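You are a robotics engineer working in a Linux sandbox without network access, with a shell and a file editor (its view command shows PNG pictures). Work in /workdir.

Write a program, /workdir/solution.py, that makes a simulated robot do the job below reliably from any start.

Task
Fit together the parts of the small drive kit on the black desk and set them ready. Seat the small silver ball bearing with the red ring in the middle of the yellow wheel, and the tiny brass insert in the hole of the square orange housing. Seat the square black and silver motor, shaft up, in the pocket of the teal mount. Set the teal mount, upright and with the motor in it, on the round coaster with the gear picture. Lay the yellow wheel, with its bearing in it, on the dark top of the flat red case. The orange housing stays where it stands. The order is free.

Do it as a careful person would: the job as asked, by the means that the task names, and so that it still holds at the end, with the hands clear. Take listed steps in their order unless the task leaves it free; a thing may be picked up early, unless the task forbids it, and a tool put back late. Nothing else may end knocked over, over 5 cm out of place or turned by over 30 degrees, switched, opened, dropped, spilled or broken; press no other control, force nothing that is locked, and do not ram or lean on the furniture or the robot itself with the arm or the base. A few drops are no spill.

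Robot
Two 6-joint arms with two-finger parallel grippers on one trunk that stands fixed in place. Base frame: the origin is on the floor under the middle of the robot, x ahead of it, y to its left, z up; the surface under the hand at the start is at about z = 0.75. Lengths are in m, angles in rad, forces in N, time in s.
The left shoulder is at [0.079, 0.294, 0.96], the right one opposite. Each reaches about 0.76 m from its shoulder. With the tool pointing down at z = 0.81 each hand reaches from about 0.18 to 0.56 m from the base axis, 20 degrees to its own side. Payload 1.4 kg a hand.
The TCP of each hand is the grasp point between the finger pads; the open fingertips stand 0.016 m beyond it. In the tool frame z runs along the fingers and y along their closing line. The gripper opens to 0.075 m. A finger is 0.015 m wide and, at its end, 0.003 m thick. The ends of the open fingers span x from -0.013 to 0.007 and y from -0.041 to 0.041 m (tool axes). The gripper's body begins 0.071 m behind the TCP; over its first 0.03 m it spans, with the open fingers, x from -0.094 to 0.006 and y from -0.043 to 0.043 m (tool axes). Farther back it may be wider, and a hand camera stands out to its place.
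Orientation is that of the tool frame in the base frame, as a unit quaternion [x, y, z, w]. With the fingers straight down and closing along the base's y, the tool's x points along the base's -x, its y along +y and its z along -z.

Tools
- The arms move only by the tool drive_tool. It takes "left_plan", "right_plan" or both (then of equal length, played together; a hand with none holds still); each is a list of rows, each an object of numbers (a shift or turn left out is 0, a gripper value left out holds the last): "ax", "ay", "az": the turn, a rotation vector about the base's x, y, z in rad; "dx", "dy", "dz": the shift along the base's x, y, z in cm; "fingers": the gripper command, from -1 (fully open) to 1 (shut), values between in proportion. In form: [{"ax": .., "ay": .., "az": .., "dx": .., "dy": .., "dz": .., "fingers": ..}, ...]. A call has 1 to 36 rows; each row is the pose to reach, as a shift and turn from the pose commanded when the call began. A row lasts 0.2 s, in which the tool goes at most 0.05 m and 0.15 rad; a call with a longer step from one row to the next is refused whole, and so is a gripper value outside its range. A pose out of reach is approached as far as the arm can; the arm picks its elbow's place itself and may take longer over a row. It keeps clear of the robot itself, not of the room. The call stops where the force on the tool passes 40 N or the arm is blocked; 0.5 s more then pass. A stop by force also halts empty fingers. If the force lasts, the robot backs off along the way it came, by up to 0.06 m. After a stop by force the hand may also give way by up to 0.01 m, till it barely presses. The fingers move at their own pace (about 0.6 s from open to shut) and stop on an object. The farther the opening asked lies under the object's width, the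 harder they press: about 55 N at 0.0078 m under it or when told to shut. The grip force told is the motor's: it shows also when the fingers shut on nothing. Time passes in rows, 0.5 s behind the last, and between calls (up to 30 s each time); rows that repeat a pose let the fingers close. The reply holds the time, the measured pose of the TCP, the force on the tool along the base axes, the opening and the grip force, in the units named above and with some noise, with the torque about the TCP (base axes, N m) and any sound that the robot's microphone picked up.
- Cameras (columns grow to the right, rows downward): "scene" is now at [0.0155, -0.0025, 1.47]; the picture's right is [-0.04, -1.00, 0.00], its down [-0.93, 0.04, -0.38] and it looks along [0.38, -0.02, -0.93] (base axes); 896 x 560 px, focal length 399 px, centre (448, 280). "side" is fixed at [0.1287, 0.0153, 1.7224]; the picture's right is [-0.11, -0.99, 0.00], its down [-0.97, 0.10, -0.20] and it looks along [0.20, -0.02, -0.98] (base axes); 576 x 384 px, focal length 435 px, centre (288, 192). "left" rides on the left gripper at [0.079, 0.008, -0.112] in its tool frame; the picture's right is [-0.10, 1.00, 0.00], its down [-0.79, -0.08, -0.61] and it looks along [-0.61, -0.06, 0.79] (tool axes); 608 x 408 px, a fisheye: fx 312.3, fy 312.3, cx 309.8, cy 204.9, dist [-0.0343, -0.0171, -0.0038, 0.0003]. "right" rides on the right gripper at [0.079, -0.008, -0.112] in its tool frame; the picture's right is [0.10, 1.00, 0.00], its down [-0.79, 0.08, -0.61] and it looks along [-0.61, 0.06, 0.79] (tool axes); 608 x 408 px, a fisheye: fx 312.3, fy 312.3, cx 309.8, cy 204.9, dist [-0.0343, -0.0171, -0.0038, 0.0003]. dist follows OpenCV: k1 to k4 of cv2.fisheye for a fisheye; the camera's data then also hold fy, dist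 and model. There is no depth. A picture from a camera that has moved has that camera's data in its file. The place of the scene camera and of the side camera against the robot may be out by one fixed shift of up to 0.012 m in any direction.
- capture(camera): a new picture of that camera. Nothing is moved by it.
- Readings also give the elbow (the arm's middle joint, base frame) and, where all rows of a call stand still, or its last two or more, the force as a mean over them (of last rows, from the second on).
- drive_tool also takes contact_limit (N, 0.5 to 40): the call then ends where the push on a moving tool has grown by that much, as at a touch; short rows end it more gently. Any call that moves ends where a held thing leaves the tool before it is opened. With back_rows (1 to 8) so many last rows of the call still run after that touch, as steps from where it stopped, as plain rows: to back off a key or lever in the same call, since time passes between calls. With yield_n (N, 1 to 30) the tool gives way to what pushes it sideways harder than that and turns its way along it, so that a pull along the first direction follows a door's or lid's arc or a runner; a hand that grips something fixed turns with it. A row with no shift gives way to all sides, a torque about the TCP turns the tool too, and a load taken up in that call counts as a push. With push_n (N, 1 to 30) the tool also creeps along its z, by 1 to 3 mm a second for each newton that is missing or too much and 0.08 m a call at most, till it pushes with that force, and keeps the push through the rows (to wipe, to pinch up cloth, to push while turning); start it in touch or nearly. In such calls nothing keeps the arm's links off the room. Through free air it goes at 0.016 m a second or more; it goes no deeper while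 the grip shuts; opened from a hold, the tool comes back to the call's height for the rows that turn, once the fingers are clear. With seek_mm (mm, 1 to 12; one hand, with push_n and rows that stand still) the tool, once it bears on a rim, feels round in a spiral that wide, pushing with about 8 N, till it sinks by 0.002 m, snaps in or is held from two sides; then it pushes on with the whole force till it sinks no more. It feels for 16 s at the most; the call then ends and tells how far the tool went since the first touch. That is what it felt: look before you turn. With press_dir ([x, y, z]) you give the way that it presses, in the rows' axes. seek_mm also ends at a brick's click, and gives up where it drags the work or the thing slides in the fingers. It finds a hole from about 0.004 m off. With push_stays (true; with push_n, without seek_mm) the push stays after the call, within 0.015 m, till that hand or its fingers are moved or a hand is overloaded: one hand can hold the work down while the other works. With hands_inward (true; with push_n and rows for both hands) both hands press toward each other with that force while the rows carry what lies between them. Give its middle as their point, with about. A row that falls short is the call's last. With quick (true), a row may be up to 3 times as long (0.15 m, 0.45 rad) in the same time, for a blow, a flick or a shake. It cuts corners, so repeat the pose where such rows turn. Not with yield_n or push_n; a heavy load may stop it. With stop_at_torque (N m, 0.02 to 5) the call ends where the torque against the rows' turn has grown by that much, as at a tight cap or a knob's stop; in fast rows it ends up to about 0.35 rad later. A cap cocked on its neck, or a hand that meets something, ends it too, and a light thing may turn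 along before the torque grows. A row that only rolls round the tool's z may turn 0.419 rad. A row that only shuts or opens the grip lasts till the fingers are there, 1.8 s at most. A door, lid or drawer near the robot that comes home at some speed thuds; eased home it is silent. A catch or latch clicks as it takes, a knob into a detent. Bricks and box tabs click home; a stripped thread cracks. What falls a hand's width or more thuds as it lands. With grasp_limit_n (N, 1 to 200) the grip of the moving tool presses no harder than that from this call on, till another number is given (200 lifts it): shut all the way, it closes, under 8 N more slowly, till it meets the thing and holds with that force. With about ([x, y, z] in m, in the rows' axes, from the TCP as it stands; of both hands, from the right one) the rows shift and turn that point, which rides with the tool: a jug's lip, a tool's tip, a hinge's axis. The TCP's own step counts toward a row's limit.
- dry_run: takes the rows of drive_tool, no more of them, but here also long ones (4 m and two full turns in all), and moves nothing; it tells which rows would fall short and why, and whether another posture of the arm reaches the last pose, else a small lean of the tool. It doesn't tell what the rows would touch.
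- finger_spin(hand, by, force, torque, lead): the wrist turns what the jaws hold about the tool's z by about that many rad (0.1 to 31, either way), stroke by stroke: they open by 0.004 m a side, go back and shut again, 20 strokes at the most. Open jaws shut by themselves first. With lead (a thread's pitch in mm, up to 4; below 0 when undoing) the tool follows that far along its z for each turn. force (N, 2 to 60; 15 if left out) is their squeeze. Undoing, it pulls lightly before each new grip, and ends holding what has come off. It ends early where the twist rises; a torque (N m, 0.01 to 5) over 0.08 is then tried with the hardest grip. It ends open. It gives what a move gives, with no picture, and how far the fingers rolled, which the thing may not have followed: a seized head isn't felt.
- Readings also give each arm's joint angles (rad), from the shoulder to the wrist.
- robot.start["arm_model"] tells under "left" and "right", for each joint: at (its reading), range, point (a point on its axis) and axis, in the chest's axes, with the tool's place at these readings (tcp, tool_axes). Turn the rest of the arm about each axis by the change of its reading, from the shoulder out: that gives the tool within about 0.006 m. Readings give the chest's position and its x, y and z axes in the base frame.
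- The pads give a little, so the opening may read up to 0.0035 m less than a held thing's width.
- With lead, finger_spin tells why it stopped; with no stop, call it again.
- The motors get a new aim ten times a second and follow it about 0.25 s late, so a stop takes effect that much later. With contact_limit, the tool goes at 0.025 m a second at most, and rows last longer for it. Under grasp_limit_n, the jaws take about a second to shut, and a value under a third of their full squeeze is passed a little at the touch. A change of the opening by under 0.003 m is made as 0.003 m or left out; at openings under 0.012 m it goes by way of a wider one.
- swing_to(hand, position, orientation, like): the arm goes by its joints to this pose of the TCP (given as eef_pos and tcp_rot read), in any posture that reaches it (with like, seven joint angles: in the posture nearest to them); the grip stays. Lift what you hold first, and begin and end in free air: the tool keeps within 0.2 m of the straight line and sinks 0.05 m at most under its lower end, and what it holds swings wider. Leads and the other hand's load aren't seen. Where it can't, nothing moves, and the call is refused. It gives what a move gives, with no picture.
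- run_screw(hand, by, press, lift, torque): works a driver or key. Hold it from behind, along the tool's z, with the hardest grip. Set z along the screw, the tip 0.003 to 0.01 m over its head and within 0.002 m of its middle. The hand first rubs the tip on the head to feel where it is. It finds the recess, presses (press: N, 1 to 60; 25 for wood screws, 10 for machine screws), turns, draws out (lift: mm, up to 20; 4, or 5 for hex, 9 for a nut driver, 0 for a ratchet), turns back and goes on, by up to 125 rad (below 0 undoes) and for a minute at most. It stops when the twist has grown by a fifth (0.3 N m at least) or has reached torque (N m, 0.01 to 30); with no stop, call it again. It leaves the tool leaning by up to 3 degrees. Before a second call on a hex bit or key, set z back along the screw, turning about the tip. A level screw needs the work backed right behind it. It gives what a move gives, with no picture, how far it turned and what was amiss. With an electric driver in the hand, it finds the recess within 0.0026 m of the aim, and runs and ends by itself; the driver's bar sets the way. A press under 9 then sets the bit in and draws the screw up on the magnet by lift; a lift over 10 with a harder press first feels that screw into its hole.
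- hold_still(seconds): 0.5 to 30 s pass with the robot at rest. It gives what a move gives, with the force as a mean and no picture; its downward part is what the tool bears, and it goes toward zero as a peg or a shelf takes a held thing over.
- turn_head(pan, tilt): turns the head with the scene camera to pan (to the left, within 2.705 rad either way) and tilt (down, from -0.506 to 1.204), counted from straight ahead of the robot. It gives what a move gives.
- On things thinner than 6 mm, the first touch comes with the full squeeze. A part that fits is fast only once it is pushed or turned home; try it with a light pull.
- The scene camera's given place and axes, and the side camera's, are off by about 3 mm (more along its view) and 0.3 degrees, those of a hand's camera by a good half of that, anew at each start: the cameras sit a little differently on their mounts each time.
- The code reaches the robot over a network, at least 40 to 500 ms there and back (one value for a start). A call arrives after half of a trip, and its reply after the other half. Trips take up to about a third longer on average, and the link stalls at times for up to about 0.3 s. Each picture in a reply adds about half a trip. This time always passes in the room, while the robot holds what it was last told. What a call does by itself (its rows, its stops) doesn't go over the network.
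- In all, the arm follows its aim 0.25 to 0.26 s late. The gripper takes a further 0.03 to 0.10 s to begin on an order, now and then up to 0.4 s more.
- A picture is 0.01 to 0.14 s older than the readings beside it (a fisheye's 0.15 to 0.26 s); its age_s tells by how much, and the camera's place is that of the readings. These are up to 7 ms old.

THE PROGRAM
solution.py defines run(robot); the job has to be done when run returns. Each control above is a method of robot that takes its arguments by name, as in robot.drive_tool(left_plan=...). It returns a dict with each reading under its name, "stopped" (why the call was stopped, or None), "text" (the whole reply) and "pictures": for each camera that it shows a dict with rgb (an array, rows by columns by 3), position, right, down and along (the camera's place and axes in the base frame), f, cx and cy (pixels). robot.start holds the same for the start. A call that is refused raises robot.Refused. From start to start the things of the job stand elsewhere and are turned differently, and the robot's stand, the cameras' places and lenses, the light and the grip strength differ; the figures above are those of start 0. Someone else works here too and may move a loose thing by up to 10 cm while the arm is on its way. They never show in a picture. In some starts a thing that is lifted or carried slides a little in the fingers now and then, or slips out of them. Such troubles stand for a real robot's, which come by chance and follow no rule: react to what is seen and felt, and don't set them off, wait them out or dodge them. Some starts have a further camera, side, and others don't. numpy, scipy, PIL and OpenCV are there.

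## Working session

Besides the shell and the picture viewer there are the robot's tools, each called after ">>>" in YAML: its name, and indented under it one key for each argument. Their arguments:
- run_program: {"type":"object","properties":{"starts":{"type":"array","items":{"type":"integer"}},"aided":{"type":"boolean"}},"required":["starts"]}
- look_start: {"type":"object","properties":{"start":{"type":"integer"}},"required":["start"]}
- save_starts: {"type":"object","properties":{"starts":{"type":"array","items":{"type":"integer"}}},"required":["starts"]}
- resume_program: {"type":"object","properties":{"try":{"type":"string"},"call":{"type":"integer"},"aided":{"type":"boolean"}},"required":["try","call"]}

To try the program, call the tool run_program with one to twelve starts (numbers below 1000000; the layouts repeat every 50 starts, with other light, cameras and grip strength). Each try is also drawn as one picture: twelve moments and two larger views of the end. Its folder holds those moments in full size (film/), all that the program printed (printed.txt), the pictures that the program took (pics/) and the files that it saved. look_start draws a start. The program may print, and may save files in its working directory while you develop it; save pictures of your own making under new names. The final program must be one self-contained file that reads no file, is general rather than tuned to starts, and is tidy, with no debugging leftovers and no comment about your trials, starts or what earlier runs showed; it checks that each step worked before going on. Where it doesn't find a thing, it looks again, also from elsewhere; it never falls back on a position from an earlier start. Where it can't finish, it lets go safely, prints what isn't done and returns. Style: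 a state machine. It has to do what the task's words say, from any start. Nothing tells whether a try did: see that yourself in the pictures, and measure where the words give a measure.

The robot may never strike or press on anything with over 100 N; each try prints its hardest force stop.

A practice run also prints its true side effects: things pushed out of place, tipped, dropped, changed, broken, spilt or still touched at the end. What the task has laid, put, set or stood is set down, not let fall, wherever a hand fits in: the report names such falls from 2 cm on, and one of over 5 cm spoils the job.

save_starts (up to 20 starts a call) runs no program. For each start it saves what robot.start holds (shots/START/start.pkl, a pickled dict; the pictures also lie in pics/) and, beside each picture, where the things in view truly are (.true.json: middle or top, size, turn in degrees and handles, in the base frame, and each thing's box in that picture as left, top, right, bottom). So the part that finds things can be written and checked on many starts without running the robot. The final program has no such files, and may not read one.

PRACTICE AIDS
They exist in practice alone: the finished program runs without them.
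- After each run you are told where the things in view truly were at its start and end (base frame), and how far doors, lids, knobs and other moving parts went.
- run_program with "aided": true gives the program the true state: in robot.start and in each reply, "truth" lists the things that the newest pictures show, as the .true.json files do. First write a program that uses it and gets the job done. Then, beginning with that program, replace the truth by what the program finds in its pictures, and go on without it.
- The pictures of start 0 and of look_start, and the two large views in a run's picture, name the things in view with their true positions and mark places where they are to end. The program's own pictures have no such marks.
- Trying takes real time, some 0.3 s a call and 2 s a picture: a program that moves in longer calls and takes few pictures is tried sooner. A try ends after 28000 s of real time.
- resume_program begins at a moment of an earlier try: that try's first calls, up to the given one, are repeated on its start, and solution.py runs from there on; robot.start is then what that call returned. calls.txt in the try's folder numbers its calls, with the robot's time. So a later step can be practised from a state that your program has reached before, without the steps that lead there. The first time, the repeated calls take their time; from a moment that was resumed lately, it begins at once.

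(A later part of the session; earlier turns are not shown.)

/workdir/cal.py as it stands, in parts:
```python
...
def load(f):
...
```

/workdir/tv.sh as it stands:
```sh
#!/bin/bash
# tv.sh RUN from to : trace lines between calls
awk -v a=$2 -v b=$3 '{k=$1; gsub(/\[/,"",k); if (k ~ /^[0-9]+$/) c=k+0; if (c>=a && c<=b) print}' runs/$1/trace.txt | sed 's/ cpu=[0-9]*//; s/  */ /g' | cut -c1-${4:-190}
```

View /workdir/v/a.png

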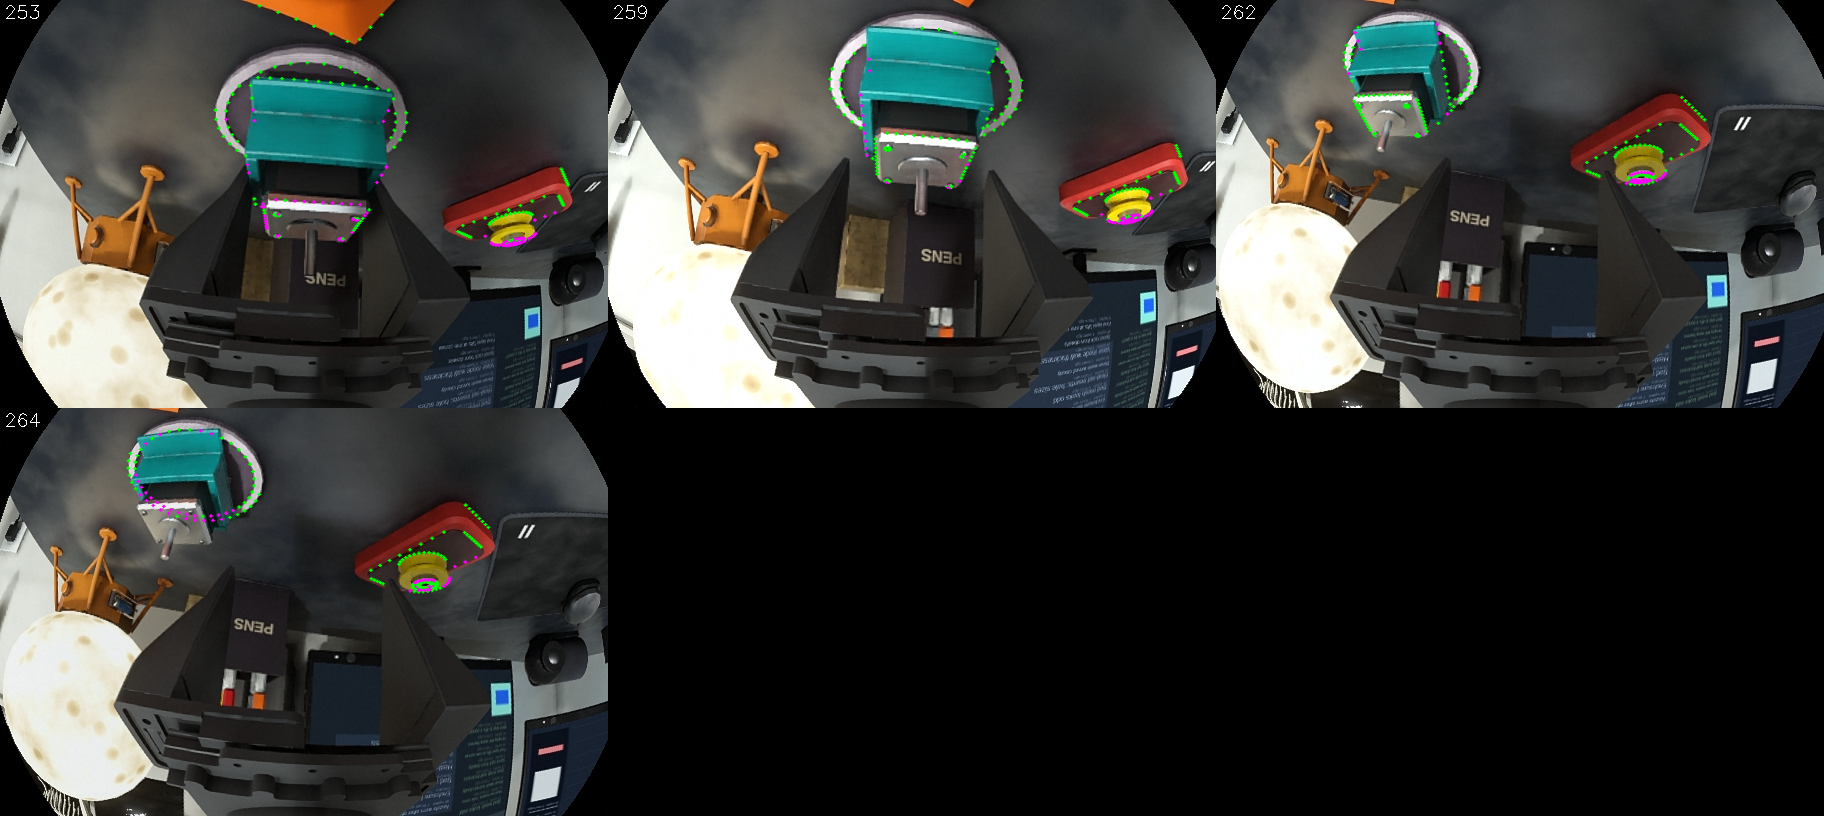

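```bash
cd /workdir && ./tv.sh 015_start5 346 400 | grep -v "nudge"; cat > held.py <<'EOF'
"""held.py RUN..: true in-hand motion of held parts"""
import sys,glob; from replay import *
from scipy.spatial.transform import Rotation as Ro
for d in [x for a in sys.argv[1:] for x in sorted(glob.glob('runs/'+a+'*'))]:
    L=pickle.load(open(d+'/log.pkl','rb')); w={'left':.075,'right':.075}; last=None
    for k,(n,kw,o) in enumerate(L):
        if n=='drive_tool' and 'refused' not in o:
            for s in w: w[s]=o[s+'_gripper_width']
            if o['stopped']: print(d,k,o['stopped'][:90],'|',o['text'].split('clock')[0][:100], [l for l in o['text'].split('\n') if 'sound' in l or 'hear' in l])
        for t in o.get('truth',[]) if n=='capture' else []:
            if t['name'] in TN.values() and t.get('tilt',0)>3 and (t['name'],t['tilt'])!=last: print(d,k,'TILT',t['name'],t['tilt'],t['centre']); last=(t['name'],t['tilt'])
EOF
python held.py 015
```

```text
 346 right coa mou mot hou !INS !CAS | tip-p [4.1 1.2 35.6] fs [-0.4 0.5 1.0]
 347 follow n4 err [0.1 0.4 0.1] went [-0.4 -0.8 -23.4] F[0.6 0.6 1.6] w 74.7
 348 right mou !MOT | tip-p [3.7 -0.0 12.3] fs [-0.4 0.5 1.0]
[348 t=516] grasp mount
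 349 grip [0.0] went [0.5 -0.0 0.3] F[-0.4 0.4 2.1] w 55.2
 350 right mou !MOT | p-h [-234.5 41.5 -0.6] lean [0.5 -0.6] yaw 9.0 in [11.8 0.2 24.0] w 55.2 TRUE [-233.6 40.3 0.5]
 351 follow n5 err [-1.8 -2.4 -3.6] went [-1.8 -2.5 10.4] F[-0.3 0.1 -5.9] w 55.2
[351 t=521] carry mount
 352 right mou !MOT | p-h [-236.9 39.5 9.3] lean [1.2 -0.2] yaw 9.0 in [11.8 0.2 24.1] w 55.2 TRUE [-237.0 37.7 8.5]
 353 scene coa cas whe !BEA
 354 follow n4 err [-1.9 -2.5 -3.4] went [-2.0 -2.7 17.2] F[-0.2 -0.1 -6.2] w 55.2
 355 follow STOPPED stopped in row 12 (right hand): the held thing left the tool; the commanded pose is now the measured one
[355 t=528] recover mount
 356 grip [0.0] went [0.0 0.0 0.1] F[-0.5 -0.3 -0.1] w 0.0
[356 t=529] stray mount
 357 follow n4 err [-0.9 -1.7 -4.1] went [-1.1 -1.8 22.7] F[-0.3 -0.2 -1.9] w 0.0
 358 grip [75.0] went [0.4 0.5 2.3] F[1.3 1.4 -1.8] w 74.7
 359 right coa hou ins cas whe !BEA
 search mount 0.06 [430.2 32.5 750.0] true [413.0 25.0 762.0]
[359 t=533] survey mount
 360 follow n3 err [0.4 -0.0 -1.5] went [0.4 -0.0 1.2] F[1.1 1.2 -1.6] w 74.7
 361 follow n18 err [0.3 0.3 2.5] went [-211.3 -488.0 130.4] F[3.8 -0.9 1.2] w 74.7
 362 scene coa hou ins cas whe !BEA
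 search mount 0.62 [421.0 25.7 750.0] true [413.0 25.0 762.0]
 362 scene coa mou mot hou ins cas whe !BEA
[362 t=541] choose mount
[362 t=541] approach mount right tilt 34 head 12 cost 0.86 -> coaster
 363 follow n18 err [-0.8 -1.1 0.3] went [171.0 448.7 -125.2] F[-2.5 -2.9 1.6] w 74.7
 364 right coa mot hou ins cas whe !BEA | tip-p [1.9 -2.4 88.3] fs [-0.4 0.5 1.0]
[364 t=548] miss mount
 365 grip [75.0] went [-0.0 0.1 0.7] F[-2.1 -3.5 0.5] w 74.7
 366 right coa mot hou ins cas whe !BEA | tip-p [1.7 -2.4 88.5] fs [-0.4 0.5 1.0]
 search mount 0.60 [399.3 23.5 750.0] true [413.0 25.0 762.0]
 366 right coa mou !MOT hou ins cas whe !BEA | tip-p [11.7 -3.6 88.4] fs [-0.4 0.5 1.0]
 367 scene cas
[367 t=550] choose mount
[367 t=550] approach mount right tilt 34 head 13 cost 0.86 -> coaster
 368 follow n4 err [-0.4 0.7 -0.5] went [-9.3 2.3 -0.8] F[4.4 3.7 -0.9] w 74.7
 369 right coa mou !MOT hou ins cas whe !BEA | tip-p [2.8 0.7 86.2] fs [-0.4 0.5 1.0]
 370 grip [75.0] went [0.1 -0.0 0.7] F[3.5 3.5 -0.5] w 74.7
 371 follow n4 err [-0.1 1.0 1.5] went [0.6 0.7 -27.3] F[-0.9 -0.9 1.7] w 74.7
 372 right coa mou !MOT hou !INS cas whe !BEA | tip-p [-2.4 1.1 59.8] fs [-0.4 0.5 1.0]
 373 follow n4 err [-0.9 -0.2 -0.1] went [5.1 0.2 -24.8] F[-2.2 0.2 1.9] w 74.7
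 374 right coa mou mot hou !INS cas | tip-p [1.8 2.1 34.7] fs [-0.4 0.5 1.0]
 375 follow n4 err [1.0 0.3 1.2] went [3.0 -1.3 -21.5] F[-0.4 0.7 1.4] w 74.7
 377 right coa mou !MOT hou | tip-p [4.9 -0.5 11.6] fs [-0.4 0.5 1.0]
[377 t=564] grasp mount
 378 grip [0.0] went [-0.3 -0.1 0.4] F[-0.7 -0.1 3.1] w 55.2
 379 right coa hou !INS mou !MOT | p-h [-173.4 85.4 -0.5] lean [0.1 -0.3] yaw 13.2 in [12.0 0.0 23.2] w 55.2 TRUE [-172.8 84.5 -0.5]
 380 follow n5 err [-1.9 -2.2 -5.1] went [-1.9 -2.3 8.9] F[0.5 0.8 -5.6] w 55.2
[380 t=569] carry mount
 381 right coa hou !INS mou !MOT | p-h [-176.9 84.0 6.5] lean [0.9 -0.2] yaw 13.4 in [12.1 0.1 23.2] w 55.2 TRUE [-175.3 82.2 6.5]
 382 scene coa cas whe !BEA
 383 follow n4 err [-2.7 -2.1 -4.0] went [-2.8 -2.2 19.5] F[0.3 -0.1 -5.6] w 54.9
 384 follow STOPPED stopped in row 8 (right hand): the held thing left the tool; the commanded pose is now the measured one
[384 t=574] recover mount
 385 grip [0.0] went [-0.0 -0.0 -0.1] F[0.2 0.2 0.0] w 0.0
[385 t=576] stray mount
 386 follow n4 err [-0.9 -1.2 -3.8] went [-1.0 -1.4 23.6] F[0.7 -0.9 -2.0] w 0.0
 387 grip [75.0] went [0.9 1.0 3.8] F[0.2 0.3 -1.6] w 75.0
 388 right coa hou ins cas whe !BEA
 search mount 0.14 [437.7 27.6 750.0] true [433.0 25.0 762.0]
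[388 t=579] survey mount
 389 follow n17 err [1.4 0.8 1.4] went [-233.7 -471.1 127.4] F[2.4 0.7 0.7] w 75.0
 390 scene coa hou ins cas whe !BEA
 search mount 0.64 [437.8 25.7 750.0] true [433.0 25.0 762.0]
 390 scene coa mou mot hou ins cas whe !BEA
[390 t=585] choose mount
[390 t=585] approach mount right tilt 34 head 14 cost 0.86 -> coaster
 391 follow n17 err [-0.8 0.1 -0.2] went [189.5 448.6 -125.0] F[-2.9 -4.4 0.7] w 75.0
 392 right coa mot hou ins cas whe !BEA | tip-p [2.7 -2.6 87.8] fs [-0.4 0.5 1.0]
[392 t=593] miss mount
 393 grip [75.0] went [0.0 0.2 0.5] F[-3.0 -4.0 0.1] w 75.0
 394 right coa mot hou ins cas whe !BEA | tip-p [2.5 -2.8 87.9] fs [-0.4 0.5 1.0]
 search mount 0.56 [417.7 21.7 750.0] true [433.0 25.0 762.0]
 394 right coa mou !MOT hou ins cas whe !BEA | tip-p [8.7 -4.0 87.9] fs [-0.4 0.5 1.0]
 395 scene cas
[395 t=594] choose mount
[395 t=594] approach mount right tilt 34 head 16 cost 0.86 -> coaster
 396 follow n4 err [0.1 -1.4 -1.8] went [-6.1 1.3 -1.6] F[3.5 3.8 -1.1] w 75.0
 397 right coa mou !MOT hou ins cas whe !BEA | tip-p [0.5 -1.6 85.3] fs [-0.4 0.5 1.0]
 398 grip [75.0] went [-0.2 0.0 0.3] F[3.8 3.3 -0.7] w 75.0
 399 follow n4 err [-0.8 0.5 1.9] went [1.8 3.0 -25.7] F[-0.3 -0.6 1.8] w 75.0
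 400 right coa mou mot hou ins cas whe !BEA | tip-p [3.5 0.8 60.1] fs [-0.4 0.5 1.0]
runs/015_start2 122 stopped in row 19 (right hand): the held thing left the tool; the commanded pose is now th |  []
runs/015_start5 21 TILT threaded insert 5 [0.507, -0.055, 0.81]
runs/015_start5 293 TILT stepper motor 4 [0.362, -0.014, 0.799]
runs/015_start5 355 stopped in row 12 (right hand): the held thing left the tool; the commanded pose is now th |  []
runs/015_start5 384 stopped in row 8 (right hand): the held thing left the tool; the commanded pose is now the |  []
```

```bash
cd /workdir && ls && wc -l src/*.py
```

```text
V.pkl
a6.py
ba.py
build.py
cal.py
cam.py
dev.py
devtail.py
e1.py
e2.py
e3.py
ed.py
em.py
em2.py
exp.sh
fing.py
good_012.py
held.py
instr.py
j2.py
j3.py
j4.py
j5.py
j6.py
joints.py
kin.py
lg.py
pics
prog.py
replay.py
runs
shots
show.py
solution.py
src
src_012
src_old007
start0
summ.py
t2.py
t3.py
t4.py
t5.py
t6.py
t7.py
t8.py
t_search.py
tr.py
tv.sh
v
vis.py
x1.py
x2.py
x3.py
x4.py
z.py
  126 src/a_geometry.py
  133 src/b_things.py
  175 src/c_view.py
  134 src/d_arm.py
  265 src/e_world.py
  140 src/f_plan.py
  417 src/g_job.py
 1390 total
```

```bash
cd /workdir && cat src/a_*.py src/b_*.py
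```

```text
"""Fits the drive kit together and sets it ready.

The head camera finds the things. A Kalman filter matches edge models of them to every
picture and so learns where they are, where the hands truly are and how a part sits in the
fingers. A state machine (class Job) takes each part to its place and checks every step.
"""
import itertools
import math
from collections import namedtuple

import cv2
import numpy as np
from scipy.ndimage import gaussian_filter1d
from scipy.spatial import ConvexHull
from scipy.spatial.transform import Rotation

MM = 0.001
DESK = 0.75
UP = np.array([0.0, 0.0, 1.0])
SIDES = ("left", "right")


# ------------------------------------------------------------------------------ geometry

def skew(v):
    return np.array([[0, -v[2], v[1]], [v[2], 0, -v[0]], [-v[1], v[0], 0]])


def turn(vector):
    return Rotation.from_rotvec(vector).as_matrix()


def turn_between(a, b):
    """The rotation vector that takes pose a to pose b, in base axes."""
    return Rotation.from_matrix(b[..., :3, :3] @ np.swapaxes(a[..., :3, :3], -1, -2)).as_rotvec()


def frame(rotation, place):
    """4x4 poses from rotations and places."""
    rotation, place = np.asarray(rotation), np.asarray(place)
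    pose = np.zeros(np.broadcast(rotation[..., 0, 0], place[..., 0]).shape + (4, 4))
    pose[..., :3, :3], pose[..., :3, 3], pose[..., 3, 3] = rotation, place, 1
    return pose


def upright(place, yaw=0.0):
    return frame(turn(np.multiply.outer(yaw, UP)), place)


def shifted(pose, shift):
    return frame(pose[..., :3, :3], pose[..., :3, 3] + shift)


def mapped(pose, points):
    return points @ np.swapaxes(pose[..., :3, :3], -1, -2) + pose[..., None, :3, 3]


def yaw_of(pose):
    """The turn about the vertical of a thing, or the heading of a hand."""
    return math.atan2(-pose[0, 1], pose[1, 1])


def wrapped(angle, period=2 * math.pi):
    return (angle + period / 2) % period - period / 2


def tool_axes(heading, tilt):
    """Fingers down, their tips swung forward by tilt about the level closing line."""
    return turn(np.multiply.outer(heading, UP)) @ turn([0, -tilt, 0]) @ np.diag([-1.0, 1.0, -1.0])


def between(a, b, count):
    """Poses on the straight way from a to b, with b as the last."""
    share = np.arange(1, count + 1)[:, None] / count
    return frame(turn(share * turn_between(a, b)) @ a[:3, :3], a[:3, 3] + share * (b - a)[:3, 3])


def circle(radius, count=32, centre=(0, 0)):
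    """An outline as points (mm) and outward normals."""
    angles = (np.arange(count) + 0.5) * 2 * math.pi / count
    normals = np.c_[np.cos(angles), np.sin(angles)]
    return normals * radius + centre, normals


def rectangle(half_x, half_y, count=8, corner=3):
    points, normals = [], []
    for out, half, nx, ny in ((half_x, half_y, 1, 0), (half_y, half_x, 0, 1),
                              (half_x, half_y, -1, 0), (half_y, half_x, 0, -1)):
        along = np.linspace(corner - half, half - corner, count)
        points.append(np.c_[nx * out - ny * along, ny * out + nx * along])
        normals.append(np.tile([float(nx), float(ny)], (count, 1)))
    return np.vstack(points), np.vstack(normals)


def joined(outlines):
    return tuple(np.vstack(column) for column in zip(*outlines))


def raised(outline, height):
    return np.c_[outline[0], np.full(len(outline[0]), height)] * MM


class Solid:
    """The convex hull of some corners."""

    def __init__(self, corners):
        self.corners = corners
        planes = np.unique(ConvexHull(corners).equations.round(7), axis=0)
        self.normals, self.offsets = planes[:, :3].T, -planes[:, 3]

    def distance(self, pose, points):
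        return ((points - pose[:3, 3]) @ pose[:3, :3] @ self.normals - self.offsets).max(-1)

    def entry(self, pose, eye, points, margin):
        """Where rays from the eye (0) through the points (1) enter it; inf if they miss."""
        origin = (eye - pose[:3, 3]) @ pose[:3, :3]
        rate = (points - eye) @ pose[:3, :3] @ self.normals
        share = (self.offsets + margin - origin @ self.normals) / np.where(np.abs(rate) < 1e-12, 1e-12, rate)
        first, last = np.where(rate < 0, share, 0).max(1), np.where(rate >= 0, share, 9).min(1)
        return np.where(first < last, first, np.inf)


def prism(outline, bottom, top):
    return Solid(np.vstack([raised(outline, bottom), raised(outline, top)]))


# ---------------------------------------------------------------------------- the things

CHANNELS = {"yellow": (0.5, 0.5, -1), "orange": (1, 0, -1), "teal": (-1, 0.5, 0.5),
            "red": (1, -0.5, -0.5), "grey": (0.33, 0.34, 0.33), "warm": (0.7, 0.3, 0), "rust": (1, -1, 0)}
FAR, ALL, NEAR = -1, 0, 1

# An edge is a level outline (mm). Its inside is brighter (sign 1) or darker (-1) in its
# channel. It shows on the side far from the camera, on the near side or all round. It counts
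# "always", from "close" by, while the thing is "empty", or while it is "apart" from its host
# or "at" it, since bare metal mirrors what is round it.
Edge = namedtuple("Edge", "outline height channel sign side when", defaults=("always",))


class Shape:
    """A thing's model: convex solids, edges, its symmetry and a patch of known colour."""

    def __init__(self, solids, edges, patch, colour, period=0.0):
        self.solids = [prism(*body) for body in solids]
        self.base = raised(solids[0][0], 0)
        self.radius = np.hypot(*self.base[:, :2].T).max()
        self.top = patch[1] * MM
        self.patch = raised(*patch)
        self.colour = np.array(colour) / np.linalg.norm(colour)
        self.period = period
        self.edges = edges
        self.points = np.vstack([raised(edge.outline, edge.height) for edge in edges])
        self.normals = np.pad(np.vstack([edge.outline[1] for edge in edges]), ((0, 0), (0, 1)))
        self.group = np.repeat(np.arange(len(edges)), [len(edge.outline[0]) for edge in edges])
        self.channel, self.sign, self.side, self.when = (
            np.array(column)[self.group] for column in list(zip(*edges))[2:])


def box(half_x, half_y):
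    return rectangle(half_x, half_y, 7, 0)


SCREW_HOLES = joined([circle(1.15, 6, (x, y)) for x in (-15.5, 15.5) for y in (-15.5, 15.5)])

SHAPES = {
    "coaster": Shape(
        [(circle(50, 16), 0, 8)],
        [Edge(circle(49.9, 40), 8.2, "grey", 1, FAR), Edge(circle(44.4, 40), 7.8, "grey", -1, ALL)],
        (circle(47, 16), 8), (1, 0.97, 1)),
    "mount": Shape(
        [(box(45, 28), 0, 4), (box(28, 28), 4, 25)],
        [Edge(rectangle(27.85, 27.85), 24.7, "teal", 1, FAR),
         Edge(rectangle(44.8, 27.8, 12), 3.0, "teal", 1, FAR),
         Edge(rectangle(44.9, 28, 12), 1.6, "teal", 1, NEAR),
         Edge(rectangle(22.9, 22.9), 24.3, "teal", -1, ALL, "empty")],
        (rectangle(25.5, 25.5, 4), 25), (0.2, 1, 1), math.pi),
    "wheel": Shape(
        [(circle(22, 16), 0, 16)],
        [Edge(circle(22.1), 15.9, "yellow", 1, FAR), Edge(circle(21.7), 0, "yellow", 1, NEAR),
         Edge(circle(11.85, 24), 16, "warm", -1, ALL, "empty")],
        (circle(17, 12), 16), (1, 0.92, 0.17)),
    "housing": Shape(
        [(box(25, 25), 0, 20), (circle(11, 16), 20, 23.5)],
        [Edge(rectangle(25.27, 25.27), 20, "orange", 1, FAR),
         Edge(rectangle(25.06, 25.06), -0.2, "orange", 1, NEAR),
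         Edge(circle(5.68, 20), 23.4, "warm", -1, ALL, "empty")],
        (rectangle(18, 18, 4), 20), (1, 0.5, 0.17), math.pi / 2),
    "case": Shape(
        [(box(62, 35), 0, 20)],
        [Edge(rectangle(62.9, 35.4, 8, 15), 16.3, "red", 1, FAR),
         Edge(rectangle(62.5, 34.9, 8, 15), 2.5, "red", 1, NEAR),
         Edge(rectangle(52.6, 26, 8, 12), 20.8, "red", -1, ALL)],
        (rectangle(57, 30, 4, 15), 19), (1, 0.25, 0.25), math.pi),
    "motor": Shape(
        [(box(21, 21), 0, 34.4), (box(17, 17), 34.4, 38), (circle(2.5, 8), 38, 60)],
        [Edge(rectangle(21.1, 21.1, 10, 5), 34.7, "grey", 1, ALL),
         Edge(SCREW_HOLES, 38.7, "grey", -1, ALL, "close")],
        (circle(14, 12), 38), (1, 1, 1), math.pi / 2),
    "bearing": Shape(
        [(circle(11, 16), 0, 7)],
        [Edge(circle(8.6, 24), 6.8, "red", 1, ALL), Edge(circle(5.65, 16), 6.8, "red", -1, ALL, "close"),
         Edge(circle(11.1, 24), 6.9, "grey", 1, ALL, "apart"), Edge(circle(3.55, 12), 6.9, "grey", -1, ALL, "apart"),
         Edge(circle(10.9, 24), 6.9, "yellow", -1, ALL, "at")],
        (circle(7.1, 12), 7), (1, 0.5, 0.5)),
    "insert": Shape(
        [(circle(4.4, 16), 0, 9)],
        [Edge(circle(4.6, 20), 8.7, "orange", 1, ALL, "apart"), Edge(circle(4.4, 28), 8.9, "rust", -1, ALL, "at")],
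        (circle(3, 8), 9), (1, 0.75, 0.35)),
}

# How a part is gripped: its width, the height of the fingertips over its foot, its weight (N).
Grip = namedtuple("Grip", "width tips weight")
GRIPS = {"insert": Grip(9 * MM, 4 * MM, 0.0), "bearing": Grip(22 * MM, 3.4 * MM, 0.1),
         "motor": Grip(42 * MM, 23 * MM, 2.5), "wheel": Grip(44 * MM, 4 * MM, 0.3),
         "mount": Grip(56 * MM, 9 * MM, 0.4)}

# Where a part goes: the heights of the host's mouth and seat and how far off it may come down.
# A step without a host takes the part to a spot on the desk.
Step = namedtuple("Step", "part host mouth seat play spot", defaults=((0, 0, 0),))
STEPS = (Step("insert", "housing", 23.5 * MM, 20 * MM, 0.9 * MM),
         Step("bearing", "wheel", 16 * MM, 12.5 * MM, 0.7 * MM),
         Step("motor", "mount", 25 * MM, 5 * MM, 1.2 * MM),
         Step("wheel", "case", 20 * MM, 20 * MM, 3 * MM),
         Step("mount", "coaster", 8 * MM, 8 * MM, 3 * MM))
HOSTS = {step.part: step.host for step in STEPS if step.seat < step.mouth}


# ------------------------------------------------------------------------------ the hand

OPEN = 75 * MM
TIP = np.array([1.5, 0, 16]) * MM
TIP_HALF = 5.5 * MM

# One finger in the tool frame (mm), y counted from its pad.
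FINGER_OUTLINE = MM * np.array([
    (-7.4, 0, 12.2), (-11.4, 0, 8.2), (-16.2, 0, 2.2), (-21.7, 0, -5.8), (-27, 0, -13.8),
    (-31.9, 0, -21.8), (-37, 0, -29.8), (-43.6, 0, -37.8), (7.4, 1.4, 12.2), (7.4, 2.7, 8.2),
    (7.4, 3.8, 2.2), (7.4, 5.2, -5.8), (7.4, 6.8, -13.8), (7.4, 10, -21.8), (7.4, 13.3, -29.8),
    (7.4, 16.6, -37.8), (7.4, 20, -45.8), (3.4, 0, 14.5), (-0.6, 0, 14.8)])
FINGER_SKIN = MM * np.array([
    (x, y, z) for z, back, thick in ((16, -4, 3), (8, -11, 4), (0, -18, 5), (-10, -25, 6), (-22, -32, 10),
                                     (-34, -41, 15), (-46, -50, 20), (-60, -60, 22))
    for x in np.linspace(back, 7.4, 2 + (7 - back) // 12) for y in (0, thick)])
FINGER_SOLIDS = [Solid(FINGER_SKIN * [1, sign, 1]) for sign in (1, -1)]
PALM_SOLID = Solid(MM * np.array([(x, y, z) for x in (-94, 8) for y in (-50, 50) for z in (-62, -140)]))

# Balls (x, y, z, radius) that cover the gripper's body, the wrist and the camera on its stalk.
HAND_BALLS = MM * np.array(
    [(x, y, -86, 16) for x in (-80, -56, -32, -8) for y in (-36, -12, 12, 36)]
    + [(-44, 0, -130, 48), (-44, 0, -186, 48), (85, 0, -120, 28), (55, 0, -120, 14), (28, 0, -120, 14)])
CUBE = np.array([(x, y, z) for x in (-1, 1) for y in (-1, 1) for z in (-1, 1)])
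HAND_SOLID = Solid((HAND_BALLS[:, None, :3] + HAND_BALLS[:, None, 3:] * CUBE).reshape(-1, 3))


def both_fingers(points, opening):
    one = points + [0, opening / 2, 0]
    return np.vstack([one, one * [1, -1, 1]])
```

```bash
cd /workdir && cat src/c_*.py src/d_*.py
```

```text
# ------------------------------------------------------------------------------ pictures

Outline = namedtuple("Outline", "index points pixels normals share")


class View:
    """One picture with its lens. pose is the best guess of the camera's true pose."""

    BORDER = 130

    def __init__(self, camera, picture):
        self.camera = camera
        self.rgb = picture["rgb"].astype(np.float32)
        self.size = np.array(self.rgb.shape[1::-1])
        axes = Rotation.from_matrix(np.array([picture[key] for key in ("right", "down", "along")]).T)
        self.told = self.pose = frame(axes.as_matrix(), picture["position"])
        self.focal = np.array([picture["f"], picture.get("fy", picture["f"])])
        self.centre = np.array([picture["cx"], picture["cy"]]) - 0.5
        self.fisheye = np.r_[1, picture["dist"]][::-1] if picture.get("model") == "fisheye" else None
        self.blocks = []
        self.cache = {}

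    @property
    def eye(self):
        return self.pose[:3, 3]

    def image(self, points):
        """Pixels of points given in the camera's frame."""
        if self.fisheye is None:
            return points[..., :2] / np.maximum(points[..., 2:], 1e-3) * self.focal + self.centre
        off = np.hypot(points[..., 0], points[..., 1]) + 1e-12
        angle = np.minimum(np.arctan2(off, points[..., 2]), 1.35)
        bent = angle * np.polyval(self.fisheye, angle ** 2)
        return points[..., :2] * (bent / off)[..., None] * self.focal + self.centre

    def project(self, points):
        return self.image((points - self.eye) @ self.pose[:3, :3])

    def inside(self, pixels):
        ok = ((pixels > 3) & (pixels < self.size - 4)).all(-1)
        return ok if self.fisheye is None else ok & (np.linalg.norm(pixels - self.centre, axis=-1) < 292)

    def jacobian(self, points):
        """Pixels per metre that the points move: (points, 2, 3)."""
        return np.moveaxis(self.project(points + 1e-5 * np.eye(3)[:, None]) - self.project(points), 0, 2) / 1e-5

    def scale(self, point):
        return self.focal[0] / np.linalg.norm(point - self.eye)

    @staticmethod
    def sample(image, pixels, mode=cv2.INTER_LINEAR):
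        pixels = pixels.astype(np.float32)
        return cv2.remap(image, pixels[..., 0], pixels[..., 1], mode, borderMode=cv2.BORDER_REPLICATE)

    def channel(self, name):
        if name not in self.cache:
            self.cache[name] = self.rgb @ np.float32(CHANNELS[name])
        return self.cache[name]

    def directions(self, name, blur):
        """The channel's gradient, squashed to about unit length on a clear edge."""
        if (name, blur) not in self.cache:
            smooth = cv2.GaussianBlur(self.channel(name), (0, 0), blur)
            slope = np.dstack([cv2.Sobel(smooth, -1, 1, 0), cv2.Sobel(smooth, -1, 0, 1)]) / 8
            slope /= np.linalg.norm(slope, axis=2, keepdims=True) + 2.7 / blur
            self.cache[name, blur] = np.pad(slope, ((self.BORDER,) * 2, (self.BORDER,) * 2, (0, 0)))
        return self.cache[name, blur]

    def outline(self, shape, pose, others, conditions):
        """The edge points of a thing at this pose that the picture should show."""
        points, normals = mapped(pose, shape.points), shape.normals @ pose[:3, :3].T
        sight = self.eye - points
        sight /= np.linalg.norm(sight, axis=1, keepdims=True)
        rim = shape.side != ALL
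        ok = ~rim | ((normals * sight).sum(1) * shape.side > 0.03 * (shape.side == NEAR))
        conditions = ["always", *conditions] + ["close"] * int(self.scale(pose[:3, 3]) > 1 / MM)
        ok &= np.isin(shape.when, conditions) & (sight @ pose[:3, 2] > 0.2)
        beside = points + 2 * MM * np.where(rim[:, None], normals, sight)
        for solid in shape.solids:
            hit = solid.entry(pose, self.eye, beside, -0.3 * MM)
            ok &= np.where(rim, np.isinf(hit), hit > 1)
        unhidden = max(1, ok.sum())
        pixels = self.project(points)
        ok &= self.inside(pixels)
        for solid, where in list(others) + self.blocks:
            if ok.any():
                ok[ok] = solid.entry(where, self.eye, points[ok], 0.7 * MM) > 1
        points, normals, pixels = points[ok], normals[ok], pixels[ok]
        along = self.project(points + np.cross(pose[:3, 2], normals) * 1e-4) - pixels
        across = along[:, ::-1] * [-1, 1] / (np.linalg.norm(along, axis=1, keepdims=True) + 1e-12)
        across *= np.sign(((self.project(points + normals * 1e-4) - pixels) * across).sum(1))[:, None]
        return Outline(np.flatnonzero(ok), points, pixels, across, ok.sum() / unhidden)

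    def slide(self, shape, outline, reach, blur=0.9):
        """The best score (0 to 1) of the outline when slid by up to reach pixels, and that shift."""
        reach = int(min(reach, self.BORDER))
        score = np.zeros((2 * reach + 1, 2 * reach + 1), np.float32)
        corners = np.rint(outline.pixels).astype(int) + self.BORDER - reach
        wanted = (-outline.normals * shape.sign[outline.index, None]).astype(np.float32)
        for (u, v), direction, name in zip(corners, wanted, shape.channel[outline.index]):
            score += self.directions(name, blur)[v:v + 2 * reach + 1, u:u + 2 * reach + 1] @ direction
        _, best, _, place = cv2.minMaxLoc(score)
        return best / len(wanted), np.array(place) - reach

    def edges(self, shape, outline, reach):
        """How far along its normal each point's edge lies (pixels), and how strong it is."""
        steps = np.arange(-reach - 2.5, reach + 2.51, 0.25)
        lines = outline.pixels[:, None] + outline.normals[:, None] * steps[:, None]
        along = outline.normals[:, None, ::-1] * [-1, 1]
        profile = np.zeros(lines.shape[:2], np.float32)
        channels = shape.channel[outline.index]
        for name in set(channels):
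            own = channels == name
            for aside in (-0.7, 0, 0.7):
                profile[own] += self.sample(self.channel(name), lines[own] + aside * along[own], cv2.INTER_CUBIC) / 3
        fall = -4 * gaussian_filter1d(profile, 2.6, order=1, mode="nearest") * shape.sign[outline.index, None]
        middle, steps = fall[:, 1:-1], steps[1:-1]
        peak = (middle > fall[:, :-2]) & (middle >= fall[:, 2:]) & (np.abs(steps) <= reach) & (middle > 2.5)
        merit = peak * np.sqrt(np.abs(middle)) / (1 + (steps / (0.6 * reach)) ** 2)
        best, found = merit.argmax(1), merit.max(1) > 0
        before, top, after = (fall[np.arange(len(best)), best + k] for k in range(3))
        offset = steps[best] + 0.125 * (before - after) / np.minimum(before - 2 * top + after, -1e-6)
        return offset * found, top * found

    def tint(self, shape, pose):
        """How well the colour of the thing's patch agrees with the picture (0 to 1)."""
        colours = self.sample(self.rgb, self.project(mapped(pose, shape.patch))[None])[0] + 1
        angles = np.arccos(np.minimum(colours @ shape.colour / np.linalg.norm(colours, axis=1), 1))
        return 1 / (1 + (np.quantile(angles, 0.4) / 0.3) ** 4)

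    def uncovered(self, others):
        """A mask of the picture without the hand and the other things."""
        mask = self.inside(np.dstack(np.meshgrid(*map(np.arange, self.size)))).astype(np.uint8)
        for solid, where in others + self.blocks:
            pixels = self.project(mapped(where, solid.corners))
            if self.inside(pixels).any():
                cv2.fillConvexPoly(mask, cv2.convexHull(np.rint(pixels).astype(np.int32)), 0)
        return cv2.erode(mask, np.ones((5, 5)))

    def blobs(self, shape, centre, reach, others):
        """Places on the level of centre, within reach, where a spot of the thing's size stands out.

        Each comes with a merit (0 to 1) that is high where bare surface lies all round it.
        """
        pitch = min(2 * MM, shape.radius / 4)
        steps = np.arange(-reach, reach, pitch)
        grid = np.stack(np.meshgrid(centre[0] + steps, centre[1] + steps, centre[2]), -1)[:, :, 0]
        pixels, mask = self.project(grid + UP * shape.top), self.uncovered(others)
        shown = self.sample(mask, pixels, cv2.INTER_NEAREST) > 0
        if not shown.any():
            return []
        surface = np.median(self.sample(self.rgb, pixels)[shown], axis=0) + 1
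        above = self.sample(self.channel(shape.edges[0].channel), pixels)
        above[~shown] = np.median(above[shown])
        width = 0.6 * shape.radius / pitch
        spot = cv2.GaussianBlur(above, (0, 0), width) - cv2.GaussianBlur(above, (0, 0), 2 * width)
        peaks = (spot == cv2.dilate(spot, np.ones((7, 7)))) & (spot > 1) & shown
        if not peaks.any():
            return []
        places, ring = grid[peaks], raised(circle(shape.radius / MM + 5, 24), 0)
        beyond = (places - self.eye) @ ring.T > 0
        around = self.project(places[:, None] + ring + beyond[..., None] * UP * shape.top)
        colours, free = self.sample(self.rgb, around), self.sample(mask, around, cv2.INTER_NEAREST)
        gain = colours.sum(-1) / surface.sum()
        plain = (gain < 1.7) & (np.linalg.norm(colours - gain[..., None] * surface, axis=-1) < 16)
        bare = (plain * free).sum(1) / np.maximum(free.sum(1), 6)
        merit = bare ** (3 if shape.radius < 15 * MM else 0.4)
        return [(places[k], merit[k]) for k in np.argsort(-spot[peaks] * bare ** 3)]

    def contrast(self):
        smooth = cv2.GaussianBlur(np.log(self.rgb + 10), (0, 0), 0.8)
        slope = np.sqrt((cv2.Sobel(smooth, -1, 1, 0) ** 2 + cv2.Sobel(smooth, -1, 0, 1) ** 2).mean(2))
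        return slope / (slope + 0.5)


# ------------------------------------------------------------------------------ the arms

class Stopped(Exception):
    """A move ended early."""


class Arm:
    """Kinematics and motion of one arm. Joint values are those that the motors read."""

    JOINTS = [0, 1, 3, 4, 5, 6]
    STIFFNESS = np.array([80, 80, 80, 15, 10, 10.0])
    FRICTION = np.array([3, 11, 5.5, 4, 4.5, 5]) * 1e-3
    STRAIGHT_ELBOW = 0.3

    def __init__(self, robot, side):
        self.robot, self.side = robot, side
        model, chest = robot.start["arm_model"][side], np.array(robot.start["chest position"])
        self.q = self.rest = np.array(model["at"])[self.JOINTS]
        self.low, self.high = np.array(model["range"])[self.JOINTS].T + [[0.01], [-0.01]]
        self.low[2] = max(self.low[2], self.STRAIGHT_ELBOW)
        self.pivots = np.array(model["point"])[self.JOINTS] + chest
        self.axes = np.array(model["axis"])[self.JOINTS]
        self.axes /= np.linalg.norm(self.axes, axis=1, keepdims=True)
        self.twists = [np.block([[skew(axis), np.cross(pivot, axis)[:, None]], [np.zeros((1, 4))]])
                       for axis, pivot in zip(self.axes, self.pivots)]
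        self.home = frame(Rotation.from_matrix(np.array(model["tool_axes"]).T).as_matrix(), model["tcp"] + chest)
        self.aim = self.home
        self.load = 0.0
        self.opening = robot.start[side + "_gripper_width"]
        self.mount = np.linalg.inv(self.home) @ View(side, robot.start["pictures"][side]).told
        self.finger_shift = np.zeros(3)
        self.finger_views = []

    def forward(self, q):
        """Tool poses, Jacobians and joint places for one or many postures."""
        pose = np.broadcast_to(np.eye(4), q.shape[:-1] + (4, 4))
        pivots, axes = [], []
        for k, twist in enumerate(self.twists):
            pivots.append(pose[..., :3, :3] @ self.pivots[k] + pose[..., :3, 3])
            axes.append(pose[..., :3, :3] @ self.axes[k])
            angle = (q[..., k] - self.rest[k])[..., None, None]
            pose = pose @ (np.eye(4) + np.sin(angle) * twist + (1 - np.cos(angle)) * (twist @ twist))
        pose, pivots, axes = pose @ self.home, np.stack(pivots, -2), np.stack(axes, -2)
        jacobian = np.concatenate([np.cross(axes, pose[..., None, :3, 3] - pivots), axes], -1)
        return pose, np.swapaxes(jacobian, -1, -2), pivots

    def inverse(self, goals, offset=0.0, start=None):
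        """The joint values whose sum with offset comes nearest to the goals, and the misses."""
        q = np.broadcast_to(self.rest if start is None else start, goals.shape[:-2] + (6,))
        weight = np.array([1, 1, 1, 0.15, 0.15, 0.15])
        for _ in range(40):
            pose, jacobian, _ = self.forward(q + offset)
            error = np.concatenate([(goals - pose)[..., :3, 3], turn_between(pose, goals)], -1) * weight
            miss = np.linalg.norm(error, axis=-1)
            jacobian = jacobian * weight[:, None]
            pull = np.einsum("...ij,...i->...j", jacobian, error)
            free = ~(((q <= self.low) & (pull < 0)) | ((q >= self.high) & (pull > 0)))
            jacobian = jacobian * free[..., None, :]
            normal = np.swapaxes(jacobian, -1, -2) @ jacobian + np.eye(6) * (1e-6 + 0.05 * miss ** 2)[..., None, None]
            step = np.linalg.solve(normal, (pull * free)[..., None])[..., 0]
            longest = np.abs(step).max(-1, keepdims=True)
            if longest.max() < 1e-6:
                break
            q = np.clip(q + step * 0.4 / np.maximum(longest, 0.4), self.low, self.high)
        return q, miss

    def read(self, reply):
        """Takes the joint values from a reply, sharpened by the finer reading of the TCP."""
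        q = np.array(reply[self.side + "_joint angles"])[self.JOINTS]
        pose, jacobian, _ = self.forward(q)
        self.q = q + np.linalg.pinv(jacobian[:3]) @ (reply[self.side + "_eef_pos"] - pose[:3, 3])
        self.opening = reply[self.side + "_gripper_width"]

    def sag(self, q, force):
        """How far the joints give under a downward force at the fingertips."""
        pose, jacobian, _ = self.forward(q)
        rise = jacobian[2] + np.cross(jacobian[3:].T, pose[:3, :3] @ TIP)[:, 2]
        return -force * rise / self.STIFFNESS

    def send(self, aims, opening=None):
        """Drives through commanded poses, in as many rows as the limits of a row need."""
        poses = [self.aim]
        for aim in aims:
            length = max(np.linalg.norm((aim - poses[-1])[:3, 3]) / 0.045,
                         np.linalg.norm(turn_between(poses[-1], aim)) / 0.13)
            poses.extend(between(poses[-1], aim, max(1, math.ceil(length))))
        grip = {} if opening is None else {"fingers": float(np.clip(1 - 2 * opening / OPEN, -1, 1))}
        for first in range(1, len(poses), 36):
            rows = [dict(zip(("dx", "dy", "dz", "ax", "ay", "az"),
                             np.r_[100 * (pose - self.aim)[:3, 3], turn_between(self.aim, pose)].tolist()), **grip)
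                    for pose in poses[first:first + 36]]
            reply = self.robot.drive_tool(**{self.side + "_plan": rows})
            self.read(reply)
            if reply["stopped"]:
                self.aim = self.forward(self.q)[0]
                raise Stopped(reply["stopped"])
            self.aim = poses[first + len(rows) - 1]

    def follow(self, path, opening=None):
        """Moves through postures in free air, each joint commanded ahead by its friction and sag."""
        lead = self.inverse(self.aim, start=self.q)[0] - self.q + self.sag(self.q, self.load)
        lead, last, commands = np.clip(lead, -self.FRICTION, self.FRICTION), self.q, []
        for q in path:
            moving = np.abs(q - last) > 1.5e-3
            lead, last = np.where(moving, np.sign(q - last) * self.FRICTION, lead), np.where(moving, q, last)
            commands.append(q + lead - self.sag(q, self.load))
        self.send(self.forward(np.clip(commands + commands[-1:], self.low, self.high))[0], opening)
        believed = self.inverse(self.aim, start=self.q)[0] + 0.4 * (self.q - path[-1])
        self.aim = self.forward(believed)[0]

    def nudge(self, shift):
        """Shifts the command without turning it, which the joints follow most finely."""
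        count = 2 + int(np.linalg.norm(shift) / (4 * MM))
        goal = shifted(self.aim, shift)
        self.send([*between(self.aim, goal, count), goal])

    def grip(self, opening):
        self.send([self.aim] * 2, opening)

    def find_fingers(self, view):
        """Measures where the wide open fingers truly are against the camera, from their outline."""
        if len(self.finger_views) >= 6 or self.opening < OPEN - 5 * MM:
            return
        self.finger_views.append((view.contrast(), both_fingers(FINGER_OUTLINE, self.opening)))
        to_camera, shift = np.linalg.inv(self.mount), np.zeros(3)
        for pitch, count in ((1 * MM, 8), (0.4 * MM, 3), (0.1 * MM, 4)):
            steps = np.arange(-count, count + 1) * pitch
            trials = shift + np.stack(np.meshgrid(steps, steps, steps), -1).reshape(-1, 3)
            score = sum(view.sample(contrast, view.image(mapped(to_camera, outline + trials[:, None]))).sum(1)
                        for contrast, outline in self.finger_views)
            shift = trials[score.argmax()]
        self.finger_shift = shift
```

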